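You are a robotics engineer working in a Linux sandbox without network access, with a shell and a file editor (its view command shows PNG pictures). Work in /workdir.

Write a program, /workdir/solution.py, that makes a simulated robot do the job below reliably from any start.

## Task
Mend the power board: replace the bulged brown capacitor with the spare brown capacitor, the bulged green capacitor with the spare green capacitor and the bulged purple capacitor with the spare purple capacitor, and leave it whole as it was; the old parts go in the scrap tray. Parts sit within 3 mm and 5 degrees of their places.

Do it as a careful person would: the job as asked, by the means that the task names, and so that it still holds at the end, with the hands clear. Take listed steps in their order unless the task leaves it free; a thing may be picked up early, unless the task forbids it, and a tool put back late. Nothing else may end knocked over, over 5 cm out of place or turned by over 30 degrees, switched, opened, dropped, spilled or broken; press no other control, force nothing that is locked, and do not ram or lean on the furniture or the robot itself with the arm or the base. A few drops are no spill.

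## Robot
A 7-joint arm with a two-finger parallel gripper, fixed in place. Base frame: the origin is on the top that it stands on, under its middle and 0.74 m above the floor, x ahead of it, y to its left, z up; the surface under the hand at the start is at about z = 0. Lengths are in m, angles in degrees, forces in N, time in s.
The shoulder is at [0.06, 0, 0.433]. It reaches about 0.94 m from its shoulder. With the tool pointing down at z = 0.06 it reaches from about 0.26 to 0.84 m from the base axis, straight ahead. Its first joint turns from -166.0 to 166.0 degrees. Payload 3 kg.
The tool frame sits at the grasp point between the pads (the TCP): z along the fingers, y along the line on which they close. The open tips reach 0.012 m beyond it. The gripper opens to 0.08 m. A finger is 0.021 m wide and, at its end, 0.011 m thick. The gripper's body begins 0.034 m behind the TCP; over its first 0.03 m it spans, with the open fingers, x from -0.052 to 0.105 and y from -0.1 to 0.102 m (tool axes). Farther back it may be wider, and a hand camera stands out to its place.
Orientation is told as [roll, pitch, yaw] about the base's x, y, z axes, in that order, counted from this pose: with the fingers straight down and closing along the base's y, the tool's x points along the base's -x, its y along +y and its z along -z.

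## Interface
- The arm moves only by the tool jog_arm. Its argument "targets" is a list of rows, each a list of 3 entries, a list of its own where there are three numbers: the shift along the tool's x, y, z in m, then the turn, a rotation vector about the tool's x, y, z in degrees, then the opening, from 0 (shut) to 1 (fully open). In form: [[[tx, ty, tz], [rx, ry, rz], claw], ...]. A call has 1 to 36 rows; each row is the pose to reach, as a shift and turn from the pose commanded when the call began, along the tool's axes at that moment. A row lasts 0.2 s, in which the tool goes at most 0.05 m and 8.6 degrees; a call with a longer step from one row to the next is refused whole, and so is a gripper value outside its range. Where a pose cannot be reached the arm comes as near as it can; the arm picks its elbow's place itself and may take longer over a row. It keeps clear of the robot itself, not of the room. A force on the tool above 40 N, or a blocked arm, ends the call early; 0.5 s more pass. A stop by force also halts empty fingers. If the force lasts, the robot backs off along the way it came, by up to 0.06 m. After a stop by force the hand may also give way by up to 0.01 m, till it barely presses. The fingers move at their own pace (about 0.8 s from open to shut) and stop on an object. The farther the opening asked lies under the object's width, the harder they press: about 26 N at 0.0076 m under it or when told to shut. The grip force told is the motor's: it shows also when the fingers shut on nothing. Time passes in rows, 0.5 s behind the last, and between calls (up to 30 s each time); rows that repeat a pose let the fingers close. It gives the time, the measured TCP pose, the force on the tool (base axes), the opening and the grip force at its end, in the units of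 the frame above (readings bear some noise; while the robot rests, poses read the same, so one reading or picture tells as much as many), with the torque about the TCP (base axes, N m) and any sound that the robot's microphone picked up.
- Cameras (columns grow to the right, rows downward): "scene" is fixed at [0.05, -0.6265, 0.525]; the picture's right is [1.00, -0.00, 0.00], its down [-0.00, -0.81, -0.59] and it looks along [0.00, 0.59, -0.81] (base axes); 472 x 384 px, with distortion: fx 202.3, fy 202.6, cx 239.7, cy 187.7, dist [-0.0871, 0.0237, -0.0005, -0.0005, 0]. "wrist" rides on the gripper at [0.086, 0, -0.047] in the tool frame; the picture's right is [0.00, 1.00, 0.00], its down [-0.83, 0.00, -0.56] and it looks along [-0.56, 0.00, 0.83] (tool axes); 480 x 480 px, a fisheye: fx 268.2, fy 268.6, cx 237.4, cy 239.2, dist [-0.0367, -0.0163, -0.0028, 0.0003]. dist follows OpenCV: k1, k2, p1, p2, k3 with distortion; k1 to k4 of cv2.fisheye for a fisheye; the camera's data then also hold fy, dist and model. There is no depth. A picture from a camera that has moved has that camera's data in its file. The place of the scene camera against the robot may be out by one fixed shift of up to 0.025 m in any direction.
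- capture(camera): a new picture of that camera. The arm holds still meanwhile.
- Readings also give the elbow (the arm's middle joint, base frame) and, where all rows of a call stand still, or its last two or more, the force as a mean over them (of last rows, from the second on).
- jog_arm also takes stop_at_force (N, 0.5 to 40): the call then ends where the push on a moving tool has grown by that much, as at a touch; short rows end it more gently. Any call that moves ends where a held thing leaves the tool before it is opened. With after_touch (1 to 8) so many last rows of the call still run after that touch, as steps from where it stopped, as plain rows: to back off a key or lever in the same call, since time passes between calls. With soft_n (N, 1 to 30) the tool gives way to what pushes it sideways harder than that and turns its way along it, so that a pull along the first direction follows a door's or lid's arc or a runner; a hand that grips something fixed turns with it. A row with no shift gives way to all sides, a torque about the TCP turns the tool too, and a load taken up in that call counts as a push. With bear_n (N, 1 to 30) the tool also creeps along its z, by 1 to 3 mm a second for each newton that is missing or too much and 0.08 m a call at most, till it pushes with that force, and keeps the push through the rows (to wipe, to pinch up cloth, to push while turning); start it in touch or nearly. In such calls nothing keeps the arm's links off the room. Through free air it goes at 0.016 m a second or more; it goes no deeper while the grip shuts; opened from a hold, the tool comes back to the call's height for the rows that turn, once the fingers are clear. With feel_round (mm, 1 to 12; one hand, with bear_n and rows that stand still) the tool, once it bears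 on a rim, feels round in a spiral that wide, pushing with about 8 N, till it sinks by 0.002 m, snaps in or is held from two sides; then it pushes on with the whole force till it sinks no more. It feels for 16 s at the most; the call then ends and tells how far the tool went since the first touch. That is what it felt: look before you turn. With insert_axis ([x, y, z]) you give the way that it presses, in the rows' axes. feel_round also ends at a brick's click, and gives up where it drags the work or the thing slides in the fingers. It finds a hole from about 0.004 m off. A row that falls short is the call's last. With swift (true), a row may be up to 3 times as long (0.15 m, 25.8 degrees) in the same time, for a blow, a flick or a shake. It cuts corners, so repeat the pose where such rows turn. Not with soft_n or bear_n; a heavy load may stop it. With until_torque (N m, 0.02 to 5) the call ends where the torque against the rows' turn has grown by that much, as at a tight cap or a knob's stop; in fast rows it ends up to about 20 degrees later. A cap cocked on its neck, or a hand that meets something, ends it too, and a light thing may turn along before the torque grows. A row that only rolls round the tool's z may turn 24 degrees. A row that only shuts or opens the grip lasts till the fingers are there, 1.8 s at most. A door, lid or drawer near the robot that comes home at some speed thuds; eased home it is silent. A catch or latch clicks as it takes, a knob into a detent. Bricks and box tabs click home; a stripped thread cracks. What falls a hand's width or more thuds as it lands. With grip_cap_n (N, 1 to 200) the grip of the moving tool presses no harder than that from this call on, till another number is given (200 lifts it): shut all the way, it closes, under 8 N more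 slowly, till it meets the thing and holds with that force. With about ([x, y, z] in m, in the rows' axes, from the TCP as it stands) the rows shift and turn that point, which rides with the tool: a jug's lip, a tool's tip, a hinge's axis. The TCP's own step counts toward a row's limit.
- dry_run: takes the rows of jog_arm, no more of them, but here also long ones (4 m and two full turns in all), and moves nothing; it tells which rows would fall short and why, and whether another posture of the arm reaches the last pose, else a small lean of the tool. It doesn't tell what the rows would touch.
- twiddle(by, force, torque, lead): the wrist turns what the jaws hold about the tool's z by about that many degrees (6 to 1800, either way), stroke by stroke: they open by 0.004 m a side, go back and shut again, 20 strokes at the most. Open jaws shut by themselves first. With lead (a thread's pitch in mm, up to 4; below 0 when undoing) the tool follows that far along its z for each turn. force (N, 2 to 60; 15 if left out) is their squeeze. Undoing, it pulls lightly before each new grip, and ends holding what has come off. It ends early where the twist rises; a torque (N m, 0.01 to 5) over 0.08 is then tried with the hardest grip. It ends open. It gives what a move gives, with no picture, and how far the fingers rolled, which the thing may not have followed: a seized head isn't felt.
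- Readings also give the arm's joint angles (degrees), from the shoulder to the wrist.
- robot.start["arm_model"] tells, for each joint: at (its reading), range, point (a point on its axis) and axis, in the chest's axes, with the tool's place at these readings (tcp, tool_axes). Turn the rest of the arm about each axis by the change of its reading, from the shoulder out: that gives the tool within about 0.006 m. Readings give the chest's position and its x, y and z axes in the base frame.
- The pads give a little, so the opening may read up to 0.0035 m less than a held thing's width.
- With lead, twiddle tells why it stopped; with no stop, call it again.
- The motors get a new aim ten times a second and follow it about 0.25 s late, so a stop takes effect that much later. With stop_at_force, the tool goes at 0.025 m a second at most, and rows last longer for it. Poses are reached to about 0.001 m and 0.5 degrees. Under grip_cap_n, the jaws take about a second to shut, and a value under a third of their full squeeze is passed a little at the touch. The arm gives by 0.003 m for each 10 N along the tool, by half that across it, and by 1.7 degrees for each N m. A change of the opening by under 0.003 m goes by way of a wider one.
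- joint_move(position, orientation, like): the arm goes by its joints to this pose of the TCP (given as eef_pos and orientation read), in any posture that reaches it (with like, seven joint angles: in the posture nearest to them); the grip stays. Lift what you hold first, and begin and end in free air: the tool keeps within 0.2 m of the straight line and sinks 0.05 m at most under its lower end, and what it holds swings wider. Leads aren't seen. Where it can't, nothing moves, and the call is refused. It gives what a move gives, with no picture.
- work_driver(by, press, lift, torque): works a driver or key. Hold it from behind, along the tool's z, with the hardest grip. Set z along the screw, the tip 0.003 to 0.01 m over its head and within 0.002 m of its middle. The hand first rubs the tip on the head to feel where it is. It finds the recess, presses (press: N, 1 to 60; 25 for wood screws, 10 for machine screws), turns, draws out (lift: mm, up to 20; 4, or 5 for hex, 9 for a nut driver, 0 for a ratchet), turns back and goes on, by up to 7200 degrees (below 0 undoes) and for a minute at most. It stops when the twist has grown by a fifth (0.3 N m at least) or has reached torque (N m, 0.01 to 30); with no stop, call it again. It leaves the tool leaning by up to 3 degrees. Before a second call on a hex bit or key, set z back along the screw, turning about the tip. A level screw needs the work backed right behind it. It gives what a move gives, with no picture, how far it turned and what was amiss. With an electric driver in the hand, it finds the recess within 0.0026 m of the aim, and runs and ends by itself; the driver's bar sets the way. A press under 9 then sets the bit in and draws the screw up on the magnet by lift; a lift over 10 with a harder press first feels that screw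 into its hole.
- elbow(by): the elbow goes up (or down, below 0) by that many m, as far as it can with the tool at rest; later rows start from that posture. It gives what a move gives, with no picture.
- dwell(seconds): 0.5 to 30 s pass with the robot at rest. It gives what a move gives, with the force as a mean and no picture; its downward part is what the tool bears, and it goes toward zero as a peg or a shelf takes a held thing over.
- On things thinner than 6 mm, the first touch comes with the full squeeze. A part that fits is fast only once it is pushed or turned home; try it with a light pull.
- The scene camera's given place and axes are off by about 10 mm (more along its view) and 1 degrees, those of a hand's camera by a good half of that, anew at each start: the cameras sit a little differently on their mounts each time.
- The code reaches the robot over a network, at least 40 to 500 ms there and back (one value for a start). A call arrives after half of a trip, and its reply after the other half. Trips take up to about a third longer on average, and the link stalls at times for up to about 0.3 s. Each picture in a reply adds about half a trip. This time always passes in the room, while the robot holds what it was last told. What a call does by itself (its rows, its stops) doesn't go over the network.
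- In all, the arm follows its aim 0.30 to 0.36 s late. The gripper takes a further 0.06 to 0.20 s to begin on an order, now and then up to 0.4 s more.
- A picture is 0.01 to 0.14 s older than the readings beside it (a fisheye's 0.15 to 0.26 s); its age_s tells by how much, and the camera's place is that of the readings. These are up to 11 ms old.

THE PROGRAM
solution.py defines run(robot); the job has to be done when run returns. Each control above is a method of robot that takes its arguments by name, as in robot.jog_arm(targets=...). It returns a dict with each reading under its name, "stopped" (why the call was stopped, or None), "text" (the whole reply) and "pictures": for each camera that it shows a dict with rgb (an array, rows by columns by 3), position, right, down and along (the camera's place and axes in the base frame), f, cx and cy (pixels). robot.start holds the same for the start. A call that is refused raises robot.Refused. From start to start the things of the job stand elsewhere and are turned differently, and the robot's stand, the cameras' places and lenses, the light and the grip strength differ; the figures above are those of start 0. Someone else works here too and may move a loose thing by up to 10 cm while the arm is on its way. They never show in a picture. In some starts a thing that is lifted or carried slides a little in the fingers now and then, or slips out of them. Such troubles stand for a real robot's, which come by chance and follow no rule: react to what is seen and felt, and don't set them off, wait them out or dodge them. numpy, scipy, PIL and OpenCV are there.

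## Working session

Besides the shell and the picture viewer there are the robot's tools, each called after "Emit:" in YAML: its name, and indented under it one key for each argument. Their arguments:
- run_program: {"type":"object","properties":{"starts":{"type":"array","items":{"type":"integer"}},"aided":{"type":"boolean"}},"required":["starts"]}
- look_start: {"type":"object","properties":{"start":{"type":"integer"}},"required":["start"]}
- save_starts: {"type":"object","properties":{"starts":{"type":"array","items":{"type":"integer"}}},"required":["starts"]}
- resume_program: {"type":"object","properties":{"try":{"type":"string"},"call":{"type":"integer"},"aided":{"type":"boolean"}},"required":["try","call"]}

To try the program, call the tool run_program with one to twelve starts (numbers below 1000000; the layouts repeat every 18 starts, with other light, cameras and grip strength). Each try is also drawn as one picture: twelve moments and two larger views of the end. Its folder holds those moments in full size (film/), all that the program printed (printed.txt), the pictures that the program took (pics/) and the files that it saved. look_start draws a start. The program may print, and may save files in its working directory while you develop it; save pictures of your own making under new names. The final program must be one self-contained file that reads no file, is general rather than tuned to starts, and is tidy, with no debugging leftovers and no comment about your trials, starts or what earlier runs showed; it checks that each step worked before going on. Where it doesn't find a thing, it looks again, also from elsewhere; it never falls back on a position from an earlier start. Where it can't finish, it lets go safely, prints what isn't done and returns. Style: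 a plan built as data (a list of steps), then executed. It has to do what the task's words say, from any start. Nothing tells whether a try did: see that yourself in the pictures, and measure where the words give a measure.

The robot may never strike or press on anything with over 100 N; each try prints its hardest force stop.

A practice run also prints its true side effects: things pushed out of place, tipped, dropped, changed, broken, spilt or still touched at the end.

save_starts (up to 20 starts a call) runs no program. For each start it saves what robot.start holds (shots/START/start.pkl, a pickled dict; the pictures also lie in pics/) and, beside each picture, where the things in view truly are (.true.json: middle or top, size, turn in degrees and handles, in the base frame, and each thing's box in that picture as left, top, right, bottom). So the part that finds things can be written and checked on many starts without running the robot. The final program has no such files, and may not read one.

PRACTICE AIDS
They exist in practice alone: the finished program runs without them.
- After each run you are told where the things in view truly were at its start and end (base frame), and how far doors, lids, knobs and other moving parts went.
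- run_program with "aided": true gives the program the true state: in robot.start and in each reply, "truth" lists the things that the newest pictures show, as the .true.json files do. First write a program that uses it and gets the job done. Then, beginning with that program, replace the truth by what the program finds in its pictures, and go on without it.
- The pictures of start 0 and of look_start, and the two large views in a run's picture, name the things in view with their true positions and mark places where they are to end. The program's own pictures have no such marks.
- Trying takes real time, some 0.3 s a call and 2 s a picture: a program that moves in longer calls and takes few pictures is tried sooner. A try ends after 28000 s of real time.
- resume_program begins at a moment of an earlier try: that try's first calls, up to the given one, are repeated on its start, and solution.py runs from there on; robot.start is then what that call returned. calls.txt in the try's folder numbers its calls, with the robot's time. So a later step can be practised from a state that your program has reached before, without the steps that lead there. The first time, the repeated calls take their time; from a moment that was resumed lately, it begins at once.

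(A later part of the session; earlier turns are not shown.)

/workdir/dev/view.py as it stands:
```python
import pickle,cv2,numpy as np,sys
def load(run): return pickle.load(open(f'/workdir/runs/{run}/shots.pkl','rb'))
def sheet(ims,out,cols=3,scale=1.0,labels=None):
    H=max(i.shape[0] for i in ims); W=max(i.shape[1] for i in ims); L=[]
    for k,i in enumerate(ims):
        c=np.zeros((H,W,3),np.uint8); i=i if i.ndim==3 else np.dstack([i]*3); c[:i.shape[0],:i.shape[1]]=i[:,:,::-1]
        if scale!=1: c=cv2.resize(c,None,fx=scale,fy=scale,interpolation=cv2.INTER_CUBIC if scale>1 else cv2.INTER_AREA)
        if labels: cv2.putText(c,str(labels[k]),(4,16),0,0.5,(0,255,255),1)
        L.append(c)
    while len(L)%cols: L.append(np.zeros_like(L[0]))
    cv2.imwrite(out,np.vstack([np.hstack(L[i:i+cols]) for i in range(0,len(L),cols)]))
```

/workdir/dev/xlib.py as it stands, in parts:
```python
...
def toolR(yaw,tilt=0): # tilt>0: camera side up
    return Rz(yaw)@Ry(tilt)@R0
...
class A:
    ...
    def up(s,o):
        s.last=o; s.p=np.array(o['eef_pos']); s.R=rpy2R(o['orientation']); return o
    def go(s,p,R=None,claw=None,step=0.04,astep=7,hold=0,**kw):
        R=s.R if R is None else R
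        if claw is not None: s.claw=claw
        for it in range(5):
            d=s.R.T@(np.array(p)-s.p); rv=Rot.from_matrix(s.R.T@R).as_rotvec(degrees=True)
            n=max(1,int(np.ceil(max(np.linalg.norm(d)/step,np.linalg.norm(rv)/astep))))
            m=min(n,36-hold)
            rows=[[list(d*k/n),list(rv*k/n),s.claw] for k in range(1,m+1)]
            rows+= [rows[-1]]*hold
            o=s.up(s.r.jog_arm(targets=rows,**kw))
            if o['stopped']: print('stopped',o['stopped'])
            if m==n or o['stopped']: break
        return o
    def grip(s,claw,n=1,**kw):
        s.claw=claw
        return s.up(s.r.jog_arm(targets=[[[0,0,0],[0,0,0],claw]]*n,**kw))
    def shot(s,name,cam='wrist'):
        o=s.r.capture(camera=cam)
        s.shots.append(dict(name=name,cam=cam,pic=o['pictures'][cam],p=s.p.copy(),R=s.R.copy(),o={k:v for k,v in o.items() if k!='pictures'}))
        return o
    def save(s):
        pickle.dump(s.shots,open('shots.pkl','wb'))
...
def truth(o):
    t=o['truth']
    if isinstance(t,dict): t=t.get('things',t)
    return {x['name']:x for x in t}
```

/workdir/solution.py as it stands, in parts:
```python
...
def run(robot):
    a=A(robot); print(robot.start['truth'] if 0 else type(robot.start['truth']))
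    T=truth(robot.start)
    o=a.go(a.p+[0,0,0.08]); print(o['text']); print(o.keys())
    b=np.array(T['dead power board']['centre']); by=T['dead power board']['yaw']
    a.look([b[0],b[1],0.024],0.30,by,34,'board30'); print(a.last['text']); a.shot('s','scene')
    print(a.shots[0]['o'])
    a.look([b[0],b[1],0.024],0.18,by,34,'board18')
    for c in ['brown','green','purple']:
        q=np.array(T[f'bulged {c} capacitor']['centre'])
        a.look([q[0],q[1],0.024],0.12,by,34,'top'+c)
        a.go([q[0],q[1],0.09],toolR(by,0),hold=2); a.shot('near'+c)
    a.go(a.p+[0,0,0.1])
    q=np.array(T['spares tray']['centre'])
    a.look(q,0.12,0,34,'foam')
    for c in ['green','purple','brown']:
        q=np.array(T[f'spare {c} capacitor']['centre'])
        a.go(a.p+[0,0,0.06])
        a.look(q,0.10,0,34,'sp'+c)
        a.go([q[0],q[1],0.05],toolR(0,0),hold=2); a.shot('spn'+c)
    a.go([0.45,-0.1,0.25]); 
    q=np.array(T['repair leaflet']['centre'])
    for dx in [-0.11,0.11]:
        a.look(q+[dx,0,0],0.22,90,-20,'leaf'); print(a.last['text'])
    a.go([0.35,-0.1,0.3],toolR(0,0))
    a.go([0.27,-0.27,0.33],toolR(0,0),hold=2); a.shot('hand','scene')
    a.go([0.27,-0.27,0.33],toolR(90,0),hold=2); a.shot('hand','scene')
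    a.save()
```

View /workdir/v/a.png

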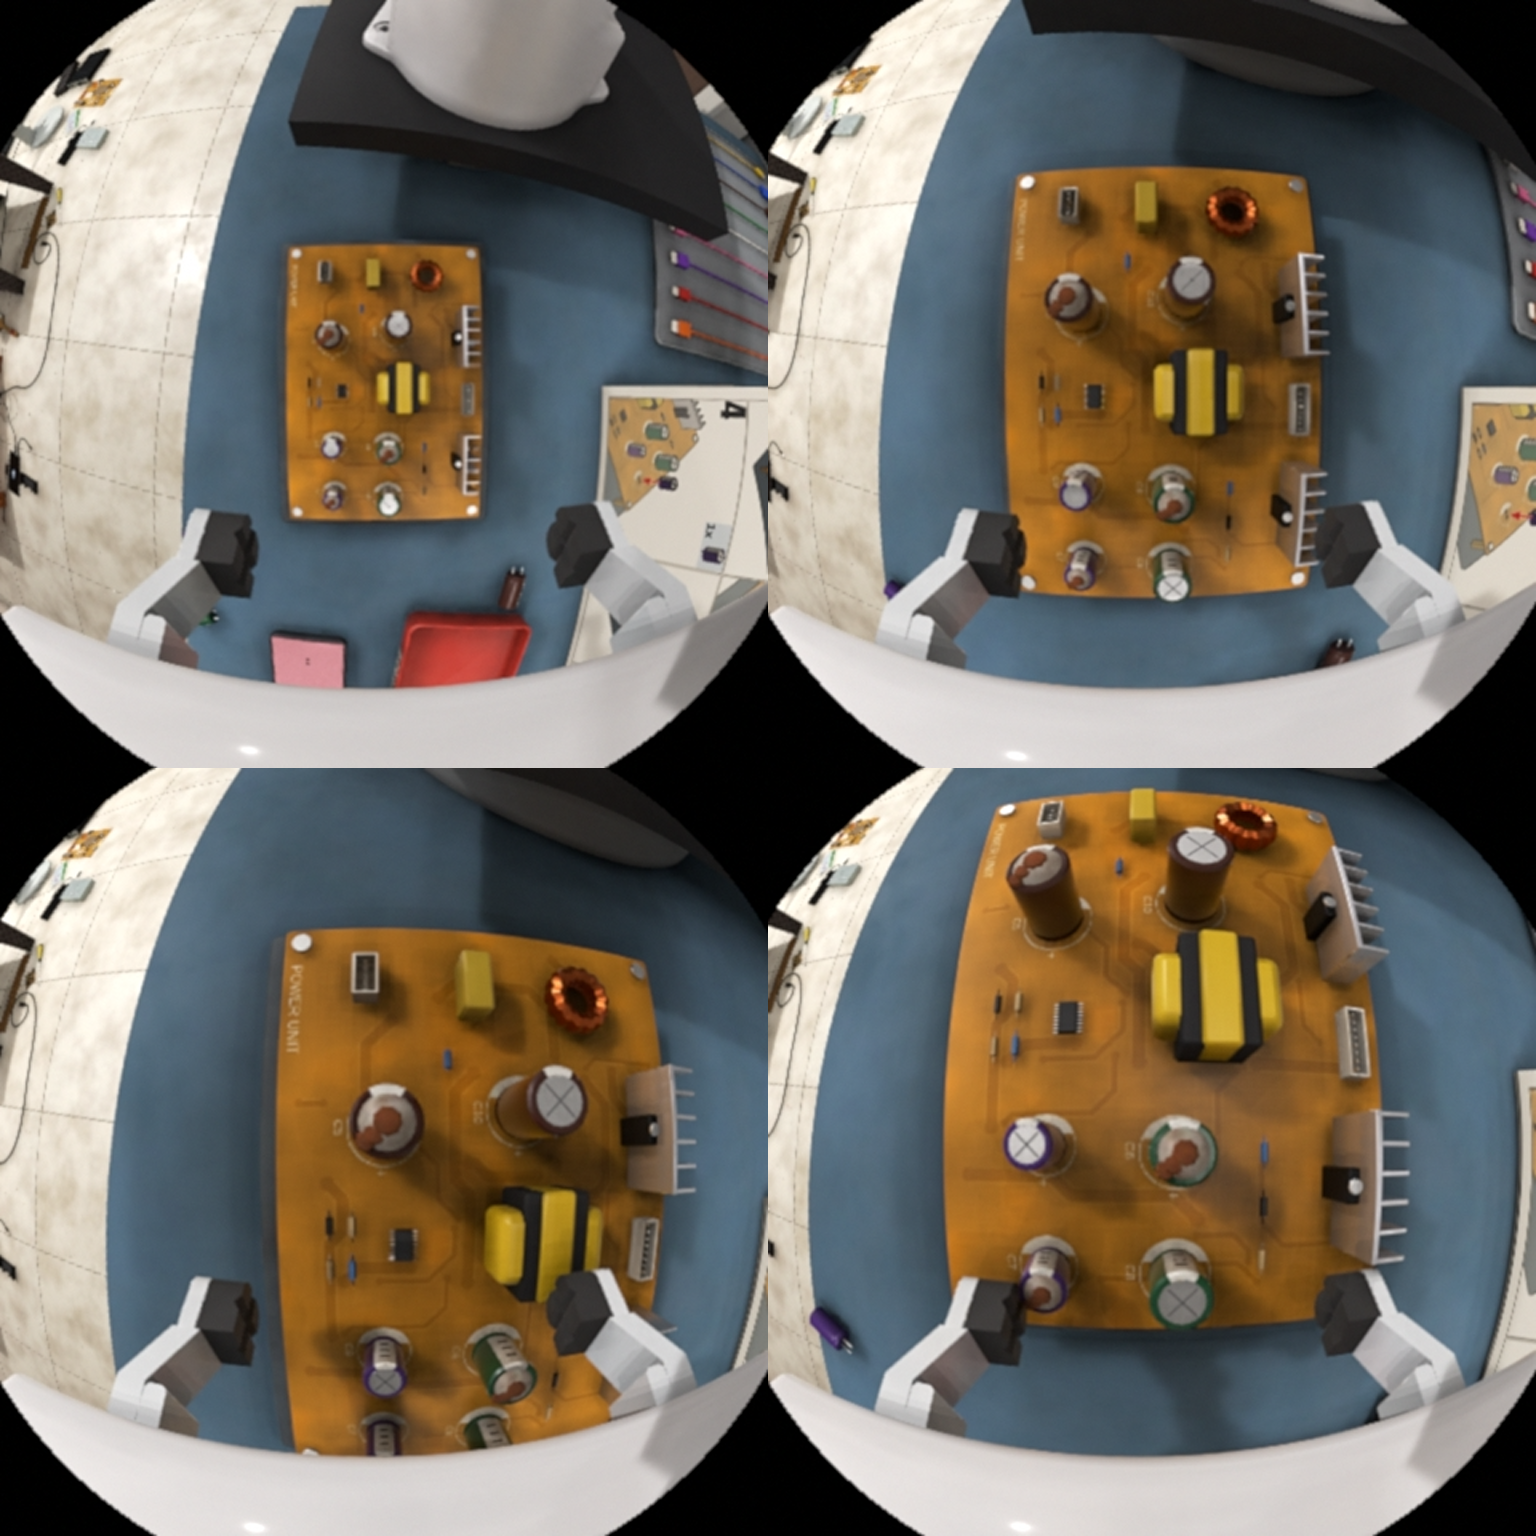

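View /workdir/v/b.png

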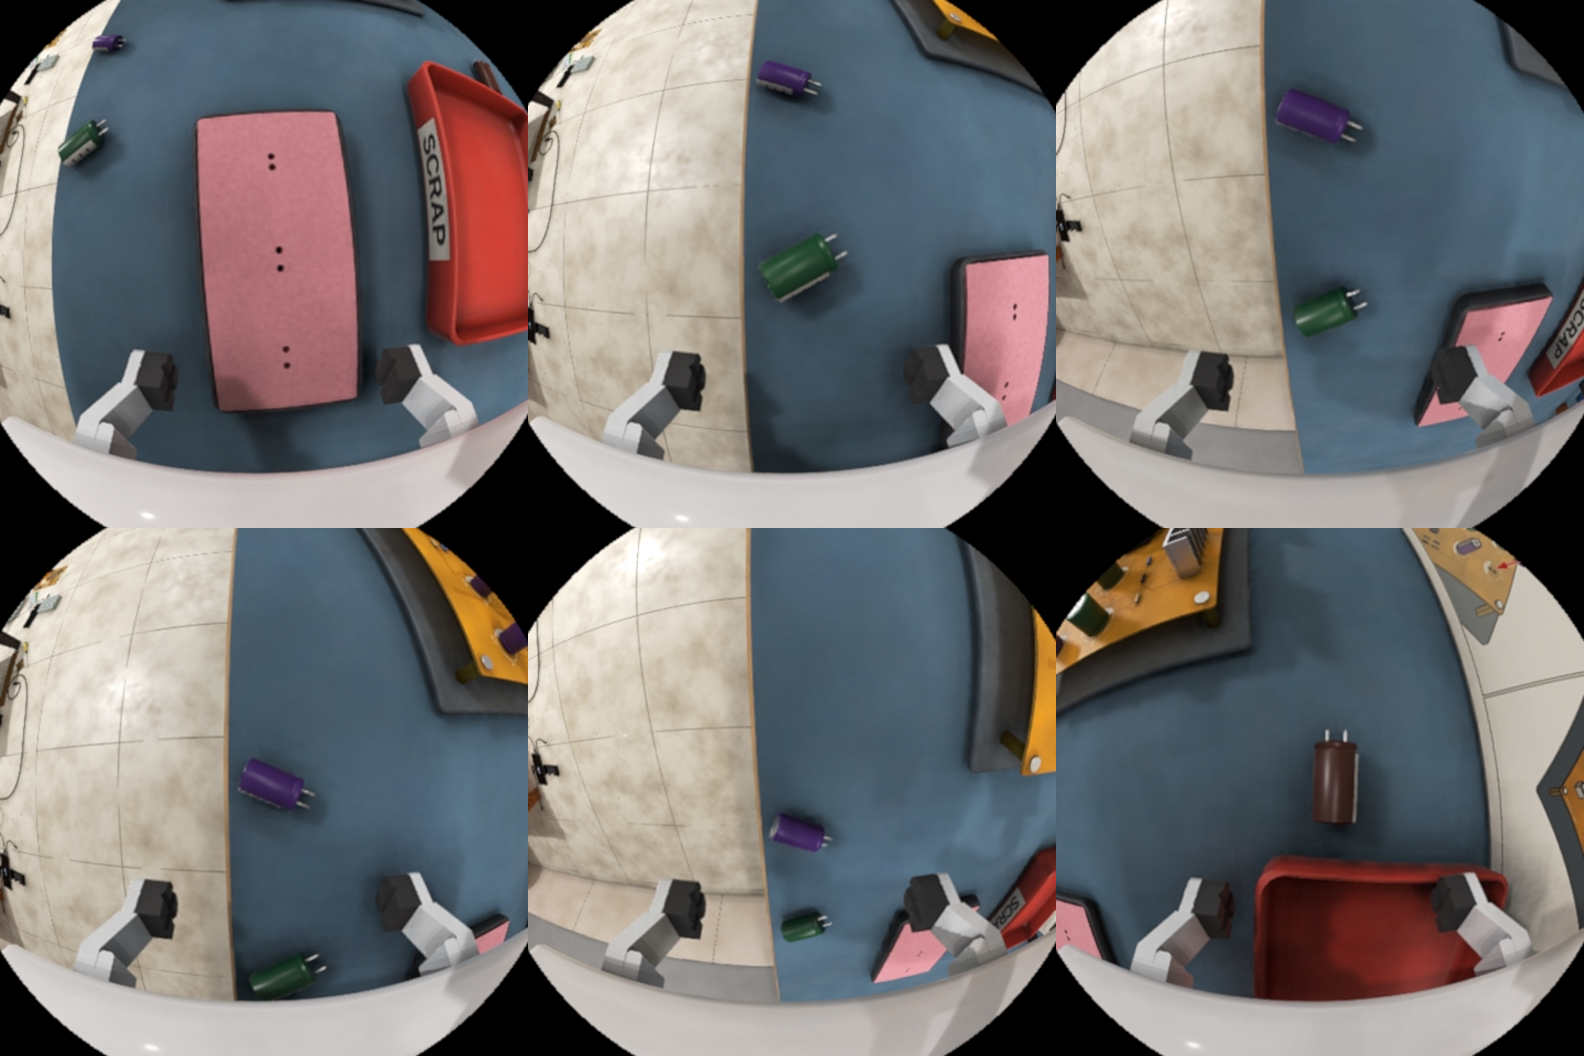

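View /workdir/v/c.png

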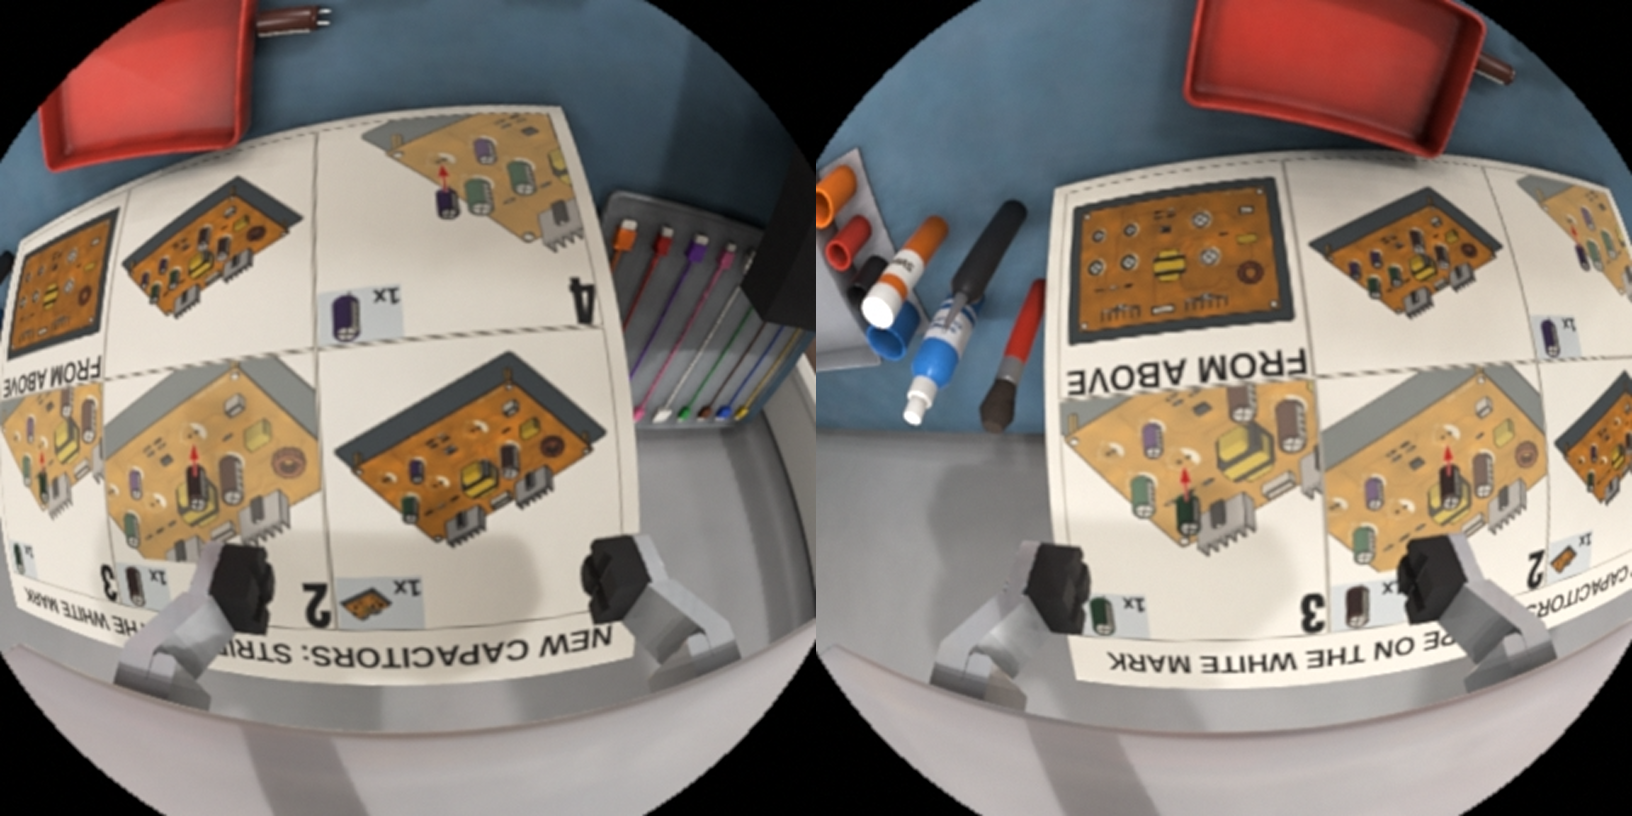

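```bash
cd /workdir/dev; python3 - <<'E'
from view import *
import json
S=load('003_start4')
def crop(im,x,y,r,z=4): 
    im=np.pad(im,((r,r),(r,r),(0,0))); return cv2.resize(im[y:y+2*r,x:x+2*r],(480,480),interpolation=cv2.INTER_CUBIC)
st=lambda s:pickle.load(open(f'../shots/{s}/start.pkl','rb'))['pictures']
L=[crop(st(6)['scene']['rgb'],345,145,45),crop(st(4)['scene']['rgb'],325,100,55),crop(st(11)['scene']['rgb'],165,70,55)]
for s in [2,9,12]:
    for x in json.load(open(f'../shots/{s}/pics/000_wrist.true.json'))['things']:
        if x['name']=='spare green capacitor':
            print(x); b=x['box']; L.append(crop(st(s)['wrist']['rgb'],(b[0]+b[2])//2,(b[1]+b[3])//2,40))
sheet(L,'../v/a.png',3)
for s in range(18):
    for x in json.load(open(f'../shots/{s}/pics/000_scene.true.json'))['things']:
        if 'spare ' in x['name']: print(s,x['name'][6:8],x['foot_top_z'],end='; ')
    print()
E
```

```text
{'name': 'spare green capacitor', 'centre': [0.484, -0.149, 0.023], 'size': [0.016, 0.016, 0.031], 'yaw': -55.0, 'tilt': 1, 'foot_top_z': [0.007, 0.038], 'box': [59, 141, 76, 156]}
{'name': 'spare green capacitor', 'centre': [0.576, 0.04, 0.023], 'size': [0.016, 0.016, 0.031], 'yaw': -70.0, 'tilt': 1, 'foot_top_z': [0.007, 0.038], 'box': [403, 226, 416, 243]}
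{'name': 'spare green capacitor', 'centre': [0.382, -0.328, 0.023], 'size': [0.016, 0.016, 0.031], 'yaw': -107.0, 'tilt': 5, 'foot_top_z': [0.007, 0.04], 'box': [257, 170, 271, 185]}
0 br [-0.001, 0.019]; 0 gr [-0.003, 0.019]; 0 pu [-0.001, 0.014]; 
1 br [-0.001, 0.019]; 1 gr [0.0, 0.016]; 1 pu [-0.001, 0.014]; 
2 br [-0.001, 0.019]; 2 gr [0.007, 0.038]; 2 pu [-0.001, 0.014]; 
3 br [-0.001, 0.019]; 3 gr [-0.001, 0.017]; 3 pu [-0.001, 0.014]; 
4 br [-0.001, 0.019]; 4 gr [-0.001, 0.017]; 4 pu [-0.001, 0.014]; 
5 br [-0.001, 0.019]; 5 gr [-0.002, 0.018]; 5 pu [-0.001, 0.014]; 
6 br [-0.001, 0.019]; 6 gr [-0.001, 0.017]; 6 pu [-0.001, 0.014]; 
7 br [0.0, 0.018]; 7 gr [-0.001, 0.017]; 7 pu [-0.002, 0.015]; 
8 br [-0.001, 0.019]; 8 gr [-0.001, 0.017]; 8 pu [0.0, 0.013]; 
9 br [-0.001, 0.019]; 9 gr [0.007, 0.038]; 9 pu [-0.001, 0.014]; 
10 br [-0.001, 0.019]; 10 gr [-0.001, 0.017]; 10 pu [-0.002, 0.016]; 
11 br [-0.001, 0.019]; 11 gr [-0.001, 0.017]; 11 pu [-0.001, 0.014]; 
12 br [-0.001, 0.019]; 12 gr [0.007, 0.04]; 12 pu [-0.001, 0.014]; 
13 br [-0.001, 0.019]; 13 gr [-0.003, 0.019]; 13 pu [-0.002, 0.015]; 
14 br [-0.001, 0.019]; 14 gr [-0.001, 0.017]; 14 pu [-0.001, 0.014]; 
15 br [-0.001, 0.019]; 15 gr [-0.001, 0.017]; 15 pu [-0.001, 0.014]; 
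16 br [-0.001, 0.019]; 16 gr [-0.002, 0.018]; 16 pu [-0.001, 0.014]; 
17 br [-0.001, 0.019]; 17 gr [-0.001, 0.017]; 17 pu [-0.001, 0.014]; 
```

View /workdir/v/a.png

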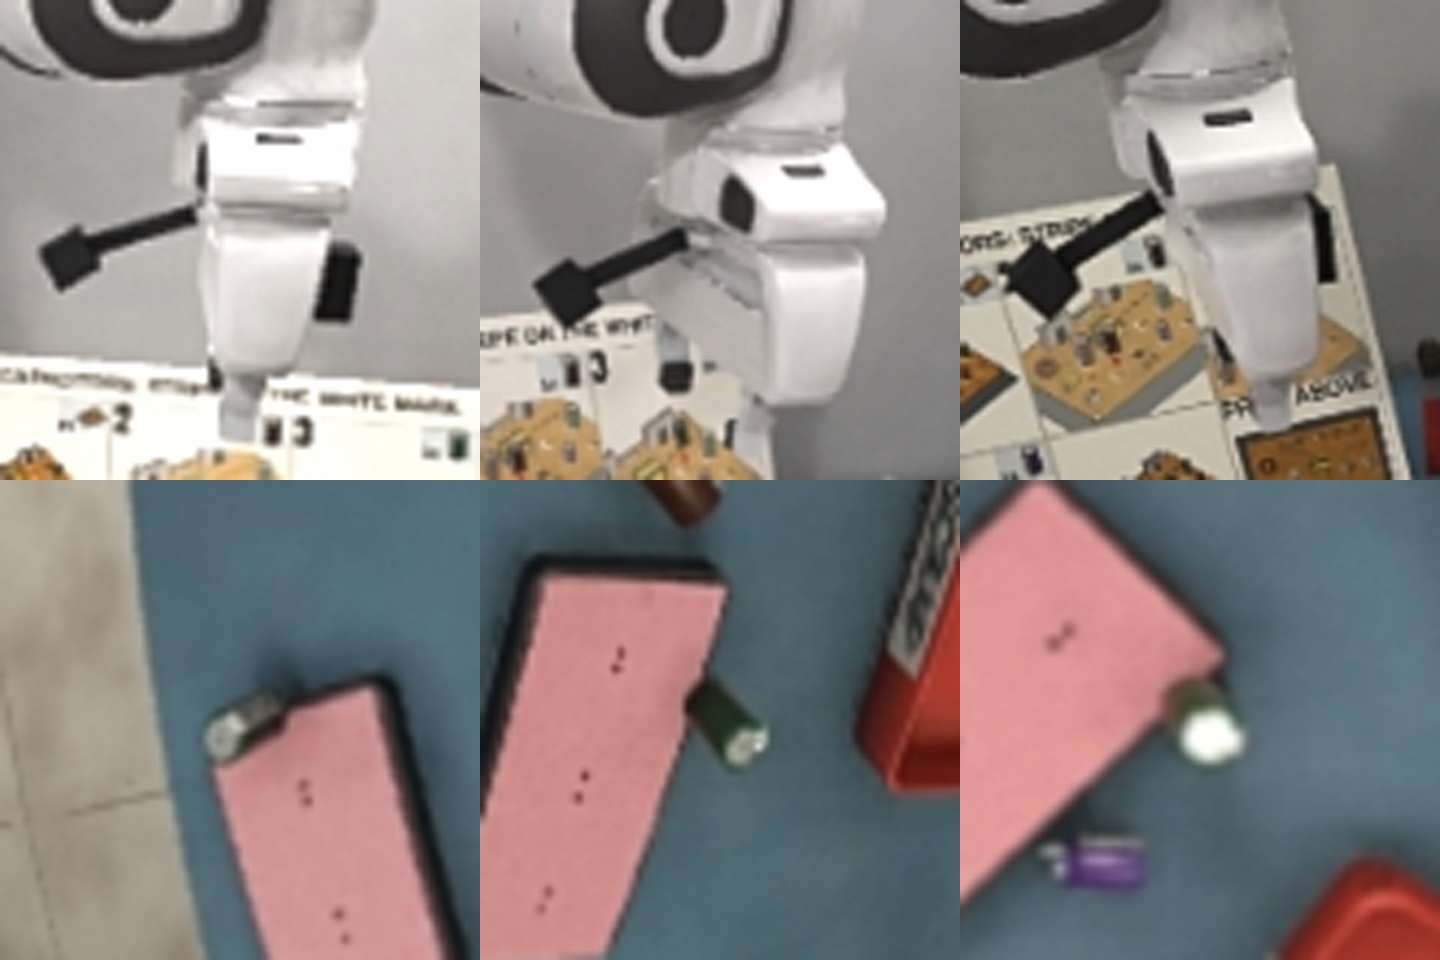

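```bash
cd /workdir/dev; cat > e2.py <<'E'
def rep(a,tag):
    o=a.last
    print(tag,np.round(a.p*1000,1),o['orientation'],'F',o.get('mean force',o['contact_force']),'T',o['torque'],'op',o['opening'],o['grip_force'],{k:v for k,v in o.items() if 'sound' in k or 'hear' in k},o['stopped'])
def tr(a,name):
    o=a.shot(name); T=truth(o); print('   ',[(n[:12],x.get('centre'),x['yaw'],x.get('tilt')) for n,x in T.items() if 'bulged green' in n or 'board' in n or 'spares' in n]); return T
def run(robot):
    a=A(robot); T=truth(robot.start)
    a.go(a.p+[0,0,0.08])
    by=T['dead power board']['yaw']; q=np.array(T['bulged green capacitor']['centre'])
    R=toolR(by)
    a.go([q[0],q[1],0.10],R,claw=0.4,hold=2); rep(a,'above')
    a.go([q[0],q[1],0.053],R,step=0.01,hold=3); rep(a,'down'); tr(a,'open')
    a.grip(0,5); rep(a,'grip'); print(a.last['text']); tr(a,'grip')
    p0=a.p.copy()
    for k in range(1,12):
        a.up(robot.jog_arm(targets=[[[0,0,-0.001],[0,0,0],0]]*3)); rep(a,'pull')
    a.go(p0+[0,0,0.03],R,hold=2); tr(a,'lifted')
    for off,dy in [((0,0),0),((1,0),0),((0,1),0),((2,0),0),((0,2),0),((0,0),10),((0,0),25),((0,0),180)]:
        p=p0+np.array([off[0],off[1],0])/1000; R2=toolR(by+dy)
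        a.go(p+[0,0,0.02],R2,hold=2)
        a.go(p+[0,0,0.008],R2,hold=2); rep(a,f'-- try {off} {dy}')
        a.go(p+[0,0,-0.003],R2,step=0.001,stop_at_force=8); rep(a,'   in')
        a.up(robot.dwell(seconds=0.5)); rep(a,'   dw')
        tr(a,'in')
        a.go(a.p+[0,0,0.02],step=0.004,hold=2); rep(a,'   up')
    f=np.array(T['spares tray']['centre'])
    a.go(a.p+[0,0,0.06],toolR(by))
    a.go([f[0]-0.02,f[1]+0.015,0.10],toolR(0))
    a.go([f[0]-0.02,f[1]+0.015,0.05],toolR(0),hold=2); tr(a,'foam0')
    a.go([f[0]-0.02,f[1]+0.015,0.033],toolR(0),step=0.001,stop_at_force=5); rep(a,'foam'); tr(a,'foam1')
    a.save()
E
cat xlib.py e2.py > ../solution.py
```

```text
(no output)
```

Emit:
run_program:
  starts: [4]
  aided: true

```text
start 4: the program ran to its end; ended at 125 s after 73 calls; force stops 0; side effects: rc old green is still touched; picture: runs/004_start4/film.png
truly, at the start (base frame, m): dead power board middle [0.304, -0.046, 0.031], turned 8.0 degrees; spare brown capacitor middle [0.464, 0.087, 0.009], turned -92.0 degrees; spare green capacitor middle [0.538, -0.181, 0.008], turned -151.0 degrees; spare purple capacitor middle [0.458, -0.186, 0.006], turned 157.0 degrees; bulged brown capacitor middle [0.279, -0.085, 0.045], turned 8.0 degrees; bulged green capacitor middle [0.349, -0.038, 0.041], turned 8.0 degrees; bulged purple capacitor middle [0.388, -0.071, 0.039], turned 8.0 degrees; scrap top [0.569, 0.054, 0.004], turned -1.0 degrees; repair leaflet middle [0.478, 0.262, 0.133], turned 8.0 degrees; scrap tray middle [0.569, 0.054, 0.014], turned -1.0 degrees; dust blower middle [0.735, 0.213, 0.059], turned 180.0 degrees; dusting brush middle [0.73, 0.283, 0.065], turned 180.0 degrees; spares tray middle [0.603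, -0.078, 0.007], turned 4.0 degrees; swab tube middle [0.805, 0.213, 0.047], turned 0.0 degrees; screen spray middle [0.8, 0.283, 0.062], turned 0.0 degrees; orange plug middle [0.216, 0.228, 0.009], turned 0.0 degrees
truly, at the end (base frame, m): dead power board middle [0.304, -0.046, 0.031], turned 8.0 degrees; spare brown capacitor middle [0.464, 0.087, 0.009], turned -92.0 degrees; spare green capacitor middle [0.538, -0.181, 0.008], turned -151.0 degrees; spare purple capacitor middle [0.458, -0.186, 0.006], turned 157.0 degrees; bulged brown capacitor middle [0.279, -0.086, 0.045], turned 8.0 degrees; bulged green capacitor middle [0.583, -0.063, 0.03], turned -1.0 degrees; bulged purple capacitor middle [0.388, -0.071, 0.039], turned 8.0 degrees; scrap top [0.569, 0.054, 0.004], turned -1.0 degrees; spares tray middle [0.603, -0.078, 0.007], turned 4.0 degrees; scrap tray middle [0.569, 0.054, 0.014], turned -1.0 degrees; dust blower middle [0.735, 0.213, 0.059], turned 180.0 degrees; repair leaflet middle [0.478, 0.262, 0.133], turned 8.0 degrees; swab tube middle [0.805, 0.213, 0.047], turned 0.0 degrees; yellow screen cloth middle [0.949, -0.049, 0.019]; dusting brush middle [0.73, 0.283, 0.065], turned 180.0 degrees; screen spray middle [0.8, 0.283, 0.062], turned 0.0 degrees
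 62. ] [0.2, 0.1, 33.1] F [0.05, 0.09, -0.5] T [-0.03, 0.01, -0.01] op 0.015 38.3 {} None
stopped stopped in row 8: the force on the tool changed by as much as was asked; the commanded pose now lies on the row's line, as far along as the tool got
   in [350.2 -39.1  59.2] [0.2, 0.1, 33.2] F [0.8, -0.3, 1.4] T [-0.03, 0.04, 0.01] op 0.015 37.9 {} stopped in row 8: the force on the tool changed by as much as was asked; the commanded pose now lies on the row's line, as far along as the tool got
   dw [350.2 -39.1  59.2] [0.2, 0.1, 33.1] F [0.44, -0.04, 1.01] T [-0.05, -0.02, 0.03] op 0.015 37.6 {} None
    [('dead power b', [0.304, -0.046, 0.031], 8.0, 0), ('bulged green', [0.349, -0.039, 0.047], 32.0, 1), ('spares tray', [0.603, -0.078, 0.007], 4.0, 0)]
   up [349.3 -38.1  79.2] [0.2, 0.1, 33.1] F [-0.07, -0.12, 0.14] T [0.02, 0.0, -0.01] op 0.015 37.7 {} None
-- try (0, 0) 180 [349.3 -38.7  61.8] [0.0, 0.3, -172.0] F [0.46, 0.15, -0.06] T [0.0, -0.01, -0.01] op 0.015 37.7 {} None
stopped stopped in row 6: the force on the tool changed by as much as was asked; the commanded pose now lies on the row's line, as far along as the tool got
   in [349.8 -37.7  59.4] [0.0, 0.3, -172.0] F [0.4, -0.1, 1.6] T [0.01, 0.0, 0.02] op 0.015 38.4 {} stopped in row 6: the force on the tool changed by as much as was asked; the commanded pose now lies on the row's line, as far along as the tool got
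   dw [349.7 -37.9  59.4] [-0.4, -0.1, -171.9] F [0.34, 1.93, 0.16] T [0.12, -0.01, -0.04] op 0.015 38.2 {} None
    [('dead power b', [0.304, -0.046, 0.031], 8.0, 0), ('bulged green', [0.35, -0.038, 0.047], -173.0, 1), ('spares tray', [0.603, -0.078, 0.007], 4.0, 0)]
   up [349.5 -38.6  79.3] [-0.2, -0.2, -172.0] F [-0.42, 0.07, 0.22] T [0.0, 0.0, 0.02] op 0.015 38.1 {} None
    [('dead power b', [0.304, -0.046, 0.031], 8.0, 0), ('bulged green', [0.582, -0.064, 0.038], -1.0, 1), ('spares tray', [0.603, -0.078, 0.007], 4.0, 0)]
stopped stopped in row 12: the force on the tool changed by as much as was asked; the commanded pose now lies on the row's line, as far along as the tool got
foam [584.1 -63.   42.7] [-0.1, -0.1, 0.1] F [1.0, -1.2, -0.1] T [-0.01, -0.03, 0.02] op 0.015 37.6 {} stopped in row 12: the force on the tool changed by as much as was asked; the commanded pose now lies on the row's line, as far along as the tool got
    [('dead power b', [0.304, -0.046, 0.031], 8.0, 0), ('bulged green', [0.583, -0.063, 0.03], -1.0, 1), ('spares tray', [0.603, -0.078, 0.007], 4.0, 0)]
```

```bash
cd /workdir/runs/004_start4; grep -v '^stopped' printed.txt | sed 's/stopped in row.*/STOP/; s/(.dead power b[^)]*)//; s/(.spares tray[^)]*)//' | cut -c1-200; cd ../../dev; python3 - <<'E'
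from view import *
S=load('004_start4')
sheet([S[i]['pic']['rgb'][160:480,80:400] for i in [0,1,2,3,10,12]],'../v/a.png',3,1.6)
E
```

```text
above [348.2 -36.9  98.9] [-0.2, 0.1, 8.0] F [-0.05, -0.51, -0.04] T [0.01, 0.0, 0.0] op 0.0325 0.1 {} None
down [349.8 -38.2  53.6] [0.3, 0.0, 8.0] F [0.11, 0.01, 0.03] T [-0.03, 0.01, 0.0] op 0.0325 0.0 {} None
    [, ('bulged green', [0.349, -0.038, 0.041], 8.0, 0), ]
grip [349.8 -38.1  53.7] [0.3, 0.0, 8.0] F [0.08, 0.3, 0.19] T [0.02, -0.03, -0.03] op 0.015 37.6 {} None
t: 10.2
eef_pos: [0.3498, -0.0381, 0.0537]
orientation: [0.3, 0.0, 8.0]
contact_force: [0.5, 0.9, 0.5]
mean force: [0.08, 0.3, 0.19]
torque: [0.02, -0.03, -0.03]
opening: 0.015
grip_force: 37.6
joint angles: [-10.2, 33.4, 3.5, 164.3, 5.4, -17.7, -20.4]
elbow: [0.303, -0.0387, 0.6479]
joints allow a turn about the tool's z of: [200.0, -260.0]
chest position: [-0.0001, -0.0001, 0.4328]
chest axes: [[1.0, 0.0, 0.0], [0.0, 1.0, 0.0], [0.0, 0.0, 1.0]]
    [, ('bulged green', [0.349, -0.038, 0.041], 8.0, 1), ]
pull [349.8 -38.1  53.7] [0.3, 0.0, 8.0] F [0.3, -0.06, -2.74] T [-0.02, -0.02, 0.06] op 0.015 37.6 {} None
pull [349.8 -37.8  54.2] [0.3, 0.0, 8.0] F [0.17, 0.1, -4.87] T [0.01, 0.0, -0.01] op 0.015 37.7 {} None
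pull [349.8 -37.9  55.1] [0.3, 0.0, 8.0] F [-1.04, 0.54, -4.68] T [0.04, -0.01, 0.0] op 0.015 38.4 {} None
pull [349.8 -38.2  56. ] [0.4, -0.1, 8.1] F [0.46, 1.89, -5.1] T [0.07, -0.05, -0.02] op 0.015 38.1 {} None
pull [349.4 -38.2  58.8] [0.4, -0.1, 8.1] F [-0.23, 2.7, -1.07] T [0.1, 0.02, -0.02] op 0.015 37.9 {} None
pull [349.9 -38.4  60. ] [0.4, -0.1, 8.1] F [-1.1, 3.59, -0.49] T [0.1, 0.0, 0.0] op 0.015 38.1 {'heard': 'pop'} None
pull [349.9 -38.2  60.9] [0.4, -0.1, 8.1] F [-0.41, 3.14, -0.47] T [0.09, 0.0, 0.01] op 0.015 38.2 {} None
pull [350.1 -39.1  61.8] [0.3, 0.0, 8.0] F [-0.1, 0.15, -0.1] T [0.04, -0.02, 0.01] op 0.015 37.5 {} None
pull [350.2 -38.2  62.6] [0.3, 0.0, 8.0] F [0.06, 0.07, 0.19] T [-0.03, 0.0, -0.01] op 0.015 38.6 {} None
pull [350.3 -38.3  63.2] [0.3, 0.0, 8.0] F [0.17, 0.26, -0.14] T [0.02, 0.0, 0.02] op 0.015 38.0 {} None
pull [350.4 -38.2  64.3] [0.3, 0.0, 8.0] F [-0.15, 0.01, 0.11] T [-0.01, -0.01, 0.0] op 0.015 38.5 {} None
    [, ('bulged green', [0.349, -0.039, 0.072], 8.0, 0), ]
-- try (0, 0) 0 [349.6 -38.5  61.8] [-0.3, 0.0, 8.0] F [0.2, 0.01, -0.33] T [-0.01, 0.01, 0.01] op 0.015 37.6 {} None
   in [350.  -37.9  53.3] [0.3, -0.1, 8.0] F [0.0, 1.1, 0.7] T [0.0, 0.0, 0.02] op 0.015 37.8 {'heard': 'snap'} STOP
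   dw [350.  -37.9  53.3] [0.2, -0.1, 8.0] F [0.23, 0.05, 0.0] T [0.0, 0.04, -0.03] op 0.015 38.0 {} None
    [, ('bulged green', [0.349, -0.038, 0.041], 8.0, 0), ]
   up [350.  -37.9  73. ] [0.3, -0.1, 8.0] F [0.13, -0.06, -0.24] T [-0.02, 0.0, -0.01] op 0.015 38.1 {'heard': 'pop'} None
-- try (1, 0) 0 [350.3 -38.1  61.8] [0.4, 0.3, 8.0] F [0.16, 0.03, -0.39] T [0.0, 0.01, -0.02] op 0.015 37.8 {} None
   in [350.3 -37.8  55.9] [0.0, 0.1, 8.0] F [-1.1, -0.2, -0.6] T [0.0, 0.04, -0.02] op 0.015 38.1 {} STOP
   dw [350.3 -37.9  55.9] [0.2, 0.1, 8.1] F [-1.16, 2.26, 0.25] T [0.1, 0.01, 0.02] op 0.015 37.9 {} None
    [, ('bulged green', [0.35, -0.038, 0.044], 8.0, 0), ]
   up [350.7 -38.3  76.5] [0.0, 0.1, 8.0] F [-0.28, 0.01, -0.17] T [0.04, -0.01, -0.01] op 0.015 37.9 {} None
-- try (0, 1) 0 [349.6 -36.6  61.1] [-0.1, -0.3, 8.1] F [0.21, -0.28, -0.03] T [-0.02, 0.01, 0.0] op 0.015 38.5 {} None
   in [350.2 -37.6  53.3] [0.0, 0.2, 8.0] F [-1.1, -0.8, 1.1] T [-0.01, -0.01, 0.02] op 0.015 37.8 {'heard': 'snap'} STOP
   dw [350.2 -37.6  53.3] [0.0, 0.2, 8.0] F [-0.41, 0.02, 0.13] T [0.01, 0.01, 0.01] op 0.015 38.3 {} None
    [, ('bulged green', [0.35, -0.038, 0.041], 8.0, 0), ]
   up [349.6 -37.5  73.2] [0.0, 0.2, 8.0] F [-0.16, -0.13, -0.01] T [0.01, -0.01, 0.01] op 0.015 37.7 {'heard': 'pop'} None
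-- try (2, 0) 0 [352.1 -37.9  61.7] [-0.1, -0.3, 8.0] F [0.13, 0.07, 0.02] T [-0.01, 0.0, -0.01] op 0.015 38.2 {} None
   in [351.7 -39.2  59.7] [-0.1, -0.3, 8.0] F [0.2, 0.3, 1.1] T [-0.01, 0.03, 0.01] op 0.015 38.1 {} STOP
   dw [351.7 -39.1  59.7] [-0.1, -0.3, 8.0] F [-0.18, -0.05, 0.61] T [0.04, 0.01, -0.02] op 0.015 38.0 {} None
    [, ('bulged green', [0.351, -0.039, 0.047], 8.0, 0), ]
   up [351.9 -38.1  79.1] [-0.1, -0.3, 8.0] F [-0.2, 0.01, 0.1] T [0.01, 0.02, 0.0] op 0.015 37.9 {} None
-- try (0, 2) 0 [349.1 -36.4  62.1] [0.0, 0.2, 8.0] F [0.33, 0.25, 0.18] T [-0.02, -0.01, 0.0] op 0.015 38.2 {} None
   in [350.4 -35.6  59.3] [0.0, 0.2, 8.0] F [0.7, 0.9, 1.5] T [0.03, 0.01, -0.02] op 0.015 37.7 {} STOP
   dw [350.3 -35.6  59.3] [0.0, 0.2, 8.0] F [0.06, -0.15, 0.78] T [0.01, -0.01, 0.03] op 0.015 38.4 {} None
    [, ('bulged green', [0.35, -0.036, 0.047], 8.0, 0), ]
   up [350.2 -35.7  78.8] [0.0, 0.2, 8.0] F [-0.15, -0.05, 0.08] T [0.02, -0.04, 0.02] op 0.015 38.3 {} None
-- try (0, 0) 10 [349.8 -38.8  61.6] [0.1, 0.2, 18.3] F [-0.05, 0.19, -0.13] T [-0.01, -0.02, -0.01] op 0.015 38.1 {} None
   in [350.1 -38.   60.9] [0.1, 0.2, 18.1] F [-0.2, 1.2, 0.5] T [0.04, -0.01, -0.09] op 0.015 37.8 {} STOP
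   dw [350.1 -38.   60.9] [0.1, 0.1, 18.1] F [0.01, 0.62, 0.23] T [0.03, -0.01, -0.12] op 0.015 38.0 {} None
    [, ('bulged green', [0.349, -0.038, 0.049], 17.0, 1), ]
   up [350.  -38.7  81.4] [0.1, 0.2, 18.3] F [-0.05, -0.18, 0.2] T [0.0, 0.02, 0.02] op 0.015 37.9 {} None
-- try (0, 0) 25 [349.5 -37.9  62. ] [0.2, 0.1, 33.1] F [0.05, 0.09, -0.5] T [-0.03, 0.01, -0.01] op 0.015 38.3 {} None
   in [350.2 -39.1  59.2] [0.2, 0.1, 33.2] F [0.8, -0.3, 1.4] T [-0.03, 0.04, 0.01] op 0.015 37.9 {} STOP
   dw [350.2 -39.1  59.2] [0.2, 0.1, 33.1] F [0.44, -0.04, 1.01] T [-0.05, -0.02, 0.03] op 0.015 37.6 {} None
    [, ('bulged green', [0.349, -0.039, 0.047], 32.0, 1), ]
   up [349.3 -38.1  79.2] [0.2, 0.1, 33.1] F [-0.07, -0.12, 0.14] T [0.02, 0.0, -0.01] op 0.015 37.7 {} None
-- try (0, 0) 180 [349.3 -38.7  61.8] [0.0, 0.3, -172.0] F [0.46, 0.15, -0.06] T [0.0, -0.01, -0.01] op 0.015 37.7 {} None
   in [349.8 -37.7  59.4] [0.0, 0.3, -172.0] F [0.4, -0.1, 1.6] T [0.01, 0.0, 0.02] op 0.015 38.4 {} STOP
   dw [349.7 -37.9  59.4] [-0.4, -0.1, -171.9] F [0.34, 1.93, 0.16] T [0.12, -0.01, -0.04] op 0.015 38.2 {} None
    [, ('bulged green', [0.35, -0.038, 0.047], -173.0, 1), ]
   up [349.5 -38.6  79.3] [-0.2, -0.2, -172.0] F [-0.42, 0.07, 0.22] T [0.0, 0.0, 0.02] op 0.015 38.1 {} None
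    [, ('bulged green', [0.582, -0.064, 0.038], -1.0, 1), ]
foam [584.1 -63.   42.7] [-0.1, -0.1, 0.1] F [1.0, -1.2, -0.1] T [-0.01, -0.03, 0.02] op 0.015 37.6 {} STOP
    [, ('bulged green', [0.583, -0.063, 0.03], -1.0, 1), ]
```

View /workdir/v/a.png

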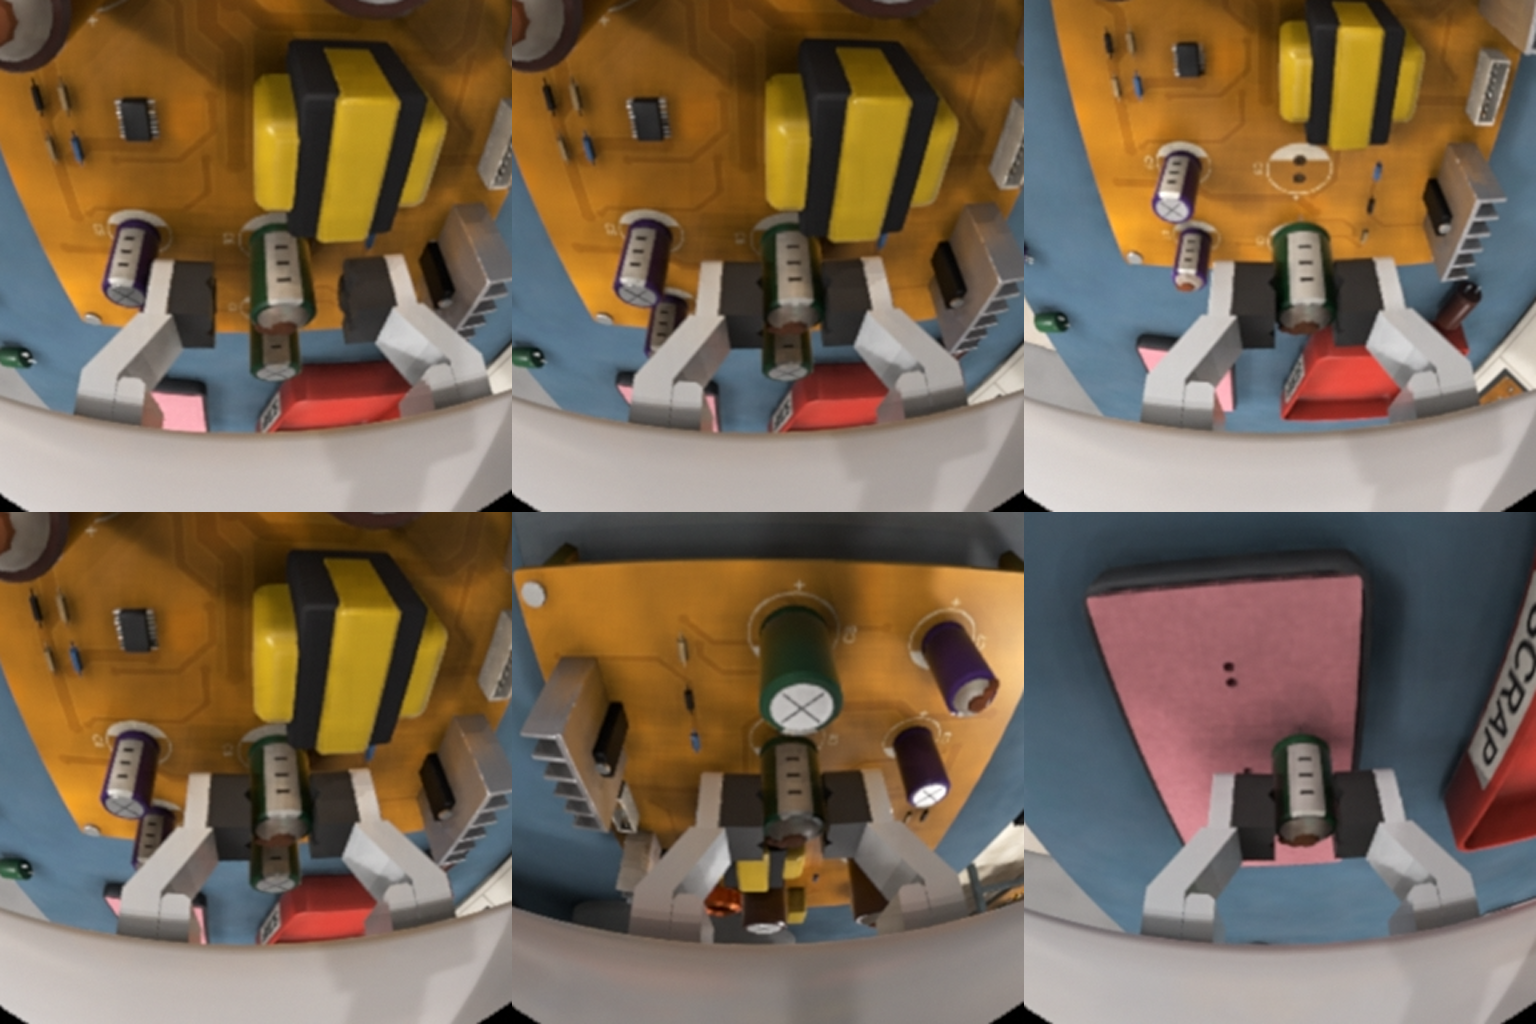

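```bash
cd /workdir/dev; cat >> xlib.py <<'E'
def rep(a,tag,name=None):
    o=a.last; s=''
    if name and 'truth' in o:
        x=truth(o).get(name); s=(x['centre'],x['yaw'],x['tilt']) if x else None
    print(tag,np.round(a.p*1000,1),o['orientation'],'F',o.get('mean force',o['contact_force']),'op',o['opening'],o['grip_force'],o.get('heard',''),'STOP' if o['stopped'] else '',s)
E
sed -i "s/if o\['stopped'\]: print('stopped',o\['stopped'\])/if o['stopped'] and 'as was asked' not in o['stopped']: print('stopped',o['stopped'])/" xlib.py
cat > e3.py <<'E'
def run(robot):
    a=A(robot); T=truth(robot.start); N='spare brown capacitor'
    a.go(a.p+[0,0,0.05])
    q=np.array(T[N]['centre']); az=T[N]['yaw']-90; d=np.array([np.cos(np.radians(az)),np.sin(np.radians(az)),0])
    R=toolR(az)   # legs away from camera
    g=q-d*0.013
    a.go([g[0],g[1],0.08],R,claw=0.45,hold=2); rep(a,'above',N); a.shot('above')
    a.go([g[0],g[1],0.0145],R,step=0.01,hold=3); a.go([g[0],g[1],0.0145],R,hold=2); rep(a,'down',N)
    a.grip(0,8,grip_cap_n=10); rep(a,'grip',N); a.shot('grip')
    a.go(a.p+[0,0,0.035],step=0.01,hold=2); rep(a,'lift',N)
    for n in [5,3,2,1]:
        a.grip(0,8,grip_cap_n=n); rep(a,f'cap{n}',N)
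    a.shot('light'); rep(a,'x',N)
    a.grip(0,4,grip_cap_n=8)
    f=np.array(T['spares tray']['centre'])+[0.02,-0.015,0]
    a.go([f[0],f[1],0.12],toolR(az/2+45,0)); a.go([f[0],f[1],0.12],toolR(90,0))
    a.go([f[0],f[1],0.07],toolR(90,0))
    o=robot.dry_run(targets=[[[0,0,0],[0,70,0],0]]); print(o['text'])
    a.go([f[0],f[1],0.07],toolR(-90,0)); 
    a.go([f[0],f[1],0.07],toolR(-90,70),hold=2); rep(a,'tilted',N); print(a.last['joint angles']); a.shot('t'); a.shot('t','scene')
    a.save()
E
sed -i "s/a.go(\[f\[0\],f\[1\],0.12\],toolR(az\/2+45,0)); a.go(\[f\[0\],f\[1\],0.12\],toolR(90,0))/a.go([f[0],f[1],0.10],toolR(-90,0))/; /toolR(90,0))$/d; /dry_run/d" e3.py
cat xlib.py e3.py > ../solution.py; tail -8 e3.py
```

```text
        a.grip(0,8,grip_cap_n=n); rep(a,f'cap{n}',N)
    a.shot('light'); rep(a,'x',N)
    a.grip(0,4,grip_cap_n=8)
    f=np.array(T['spares tray']['centre'])+[0.02,-0.015,0]
    a.go([f[0],f[1],0.10],toolR(-90,0))
    a.go([f[0],f[1],0.07],toolR(-90,0)); 
    a.go([f[0],f[1],0.07],toolR(-90,70),hold=2); rep(a,'tilted',N); print(a.last['joint angles']); a.shot('t'); a.shot('t','scene')
    a.save()
```

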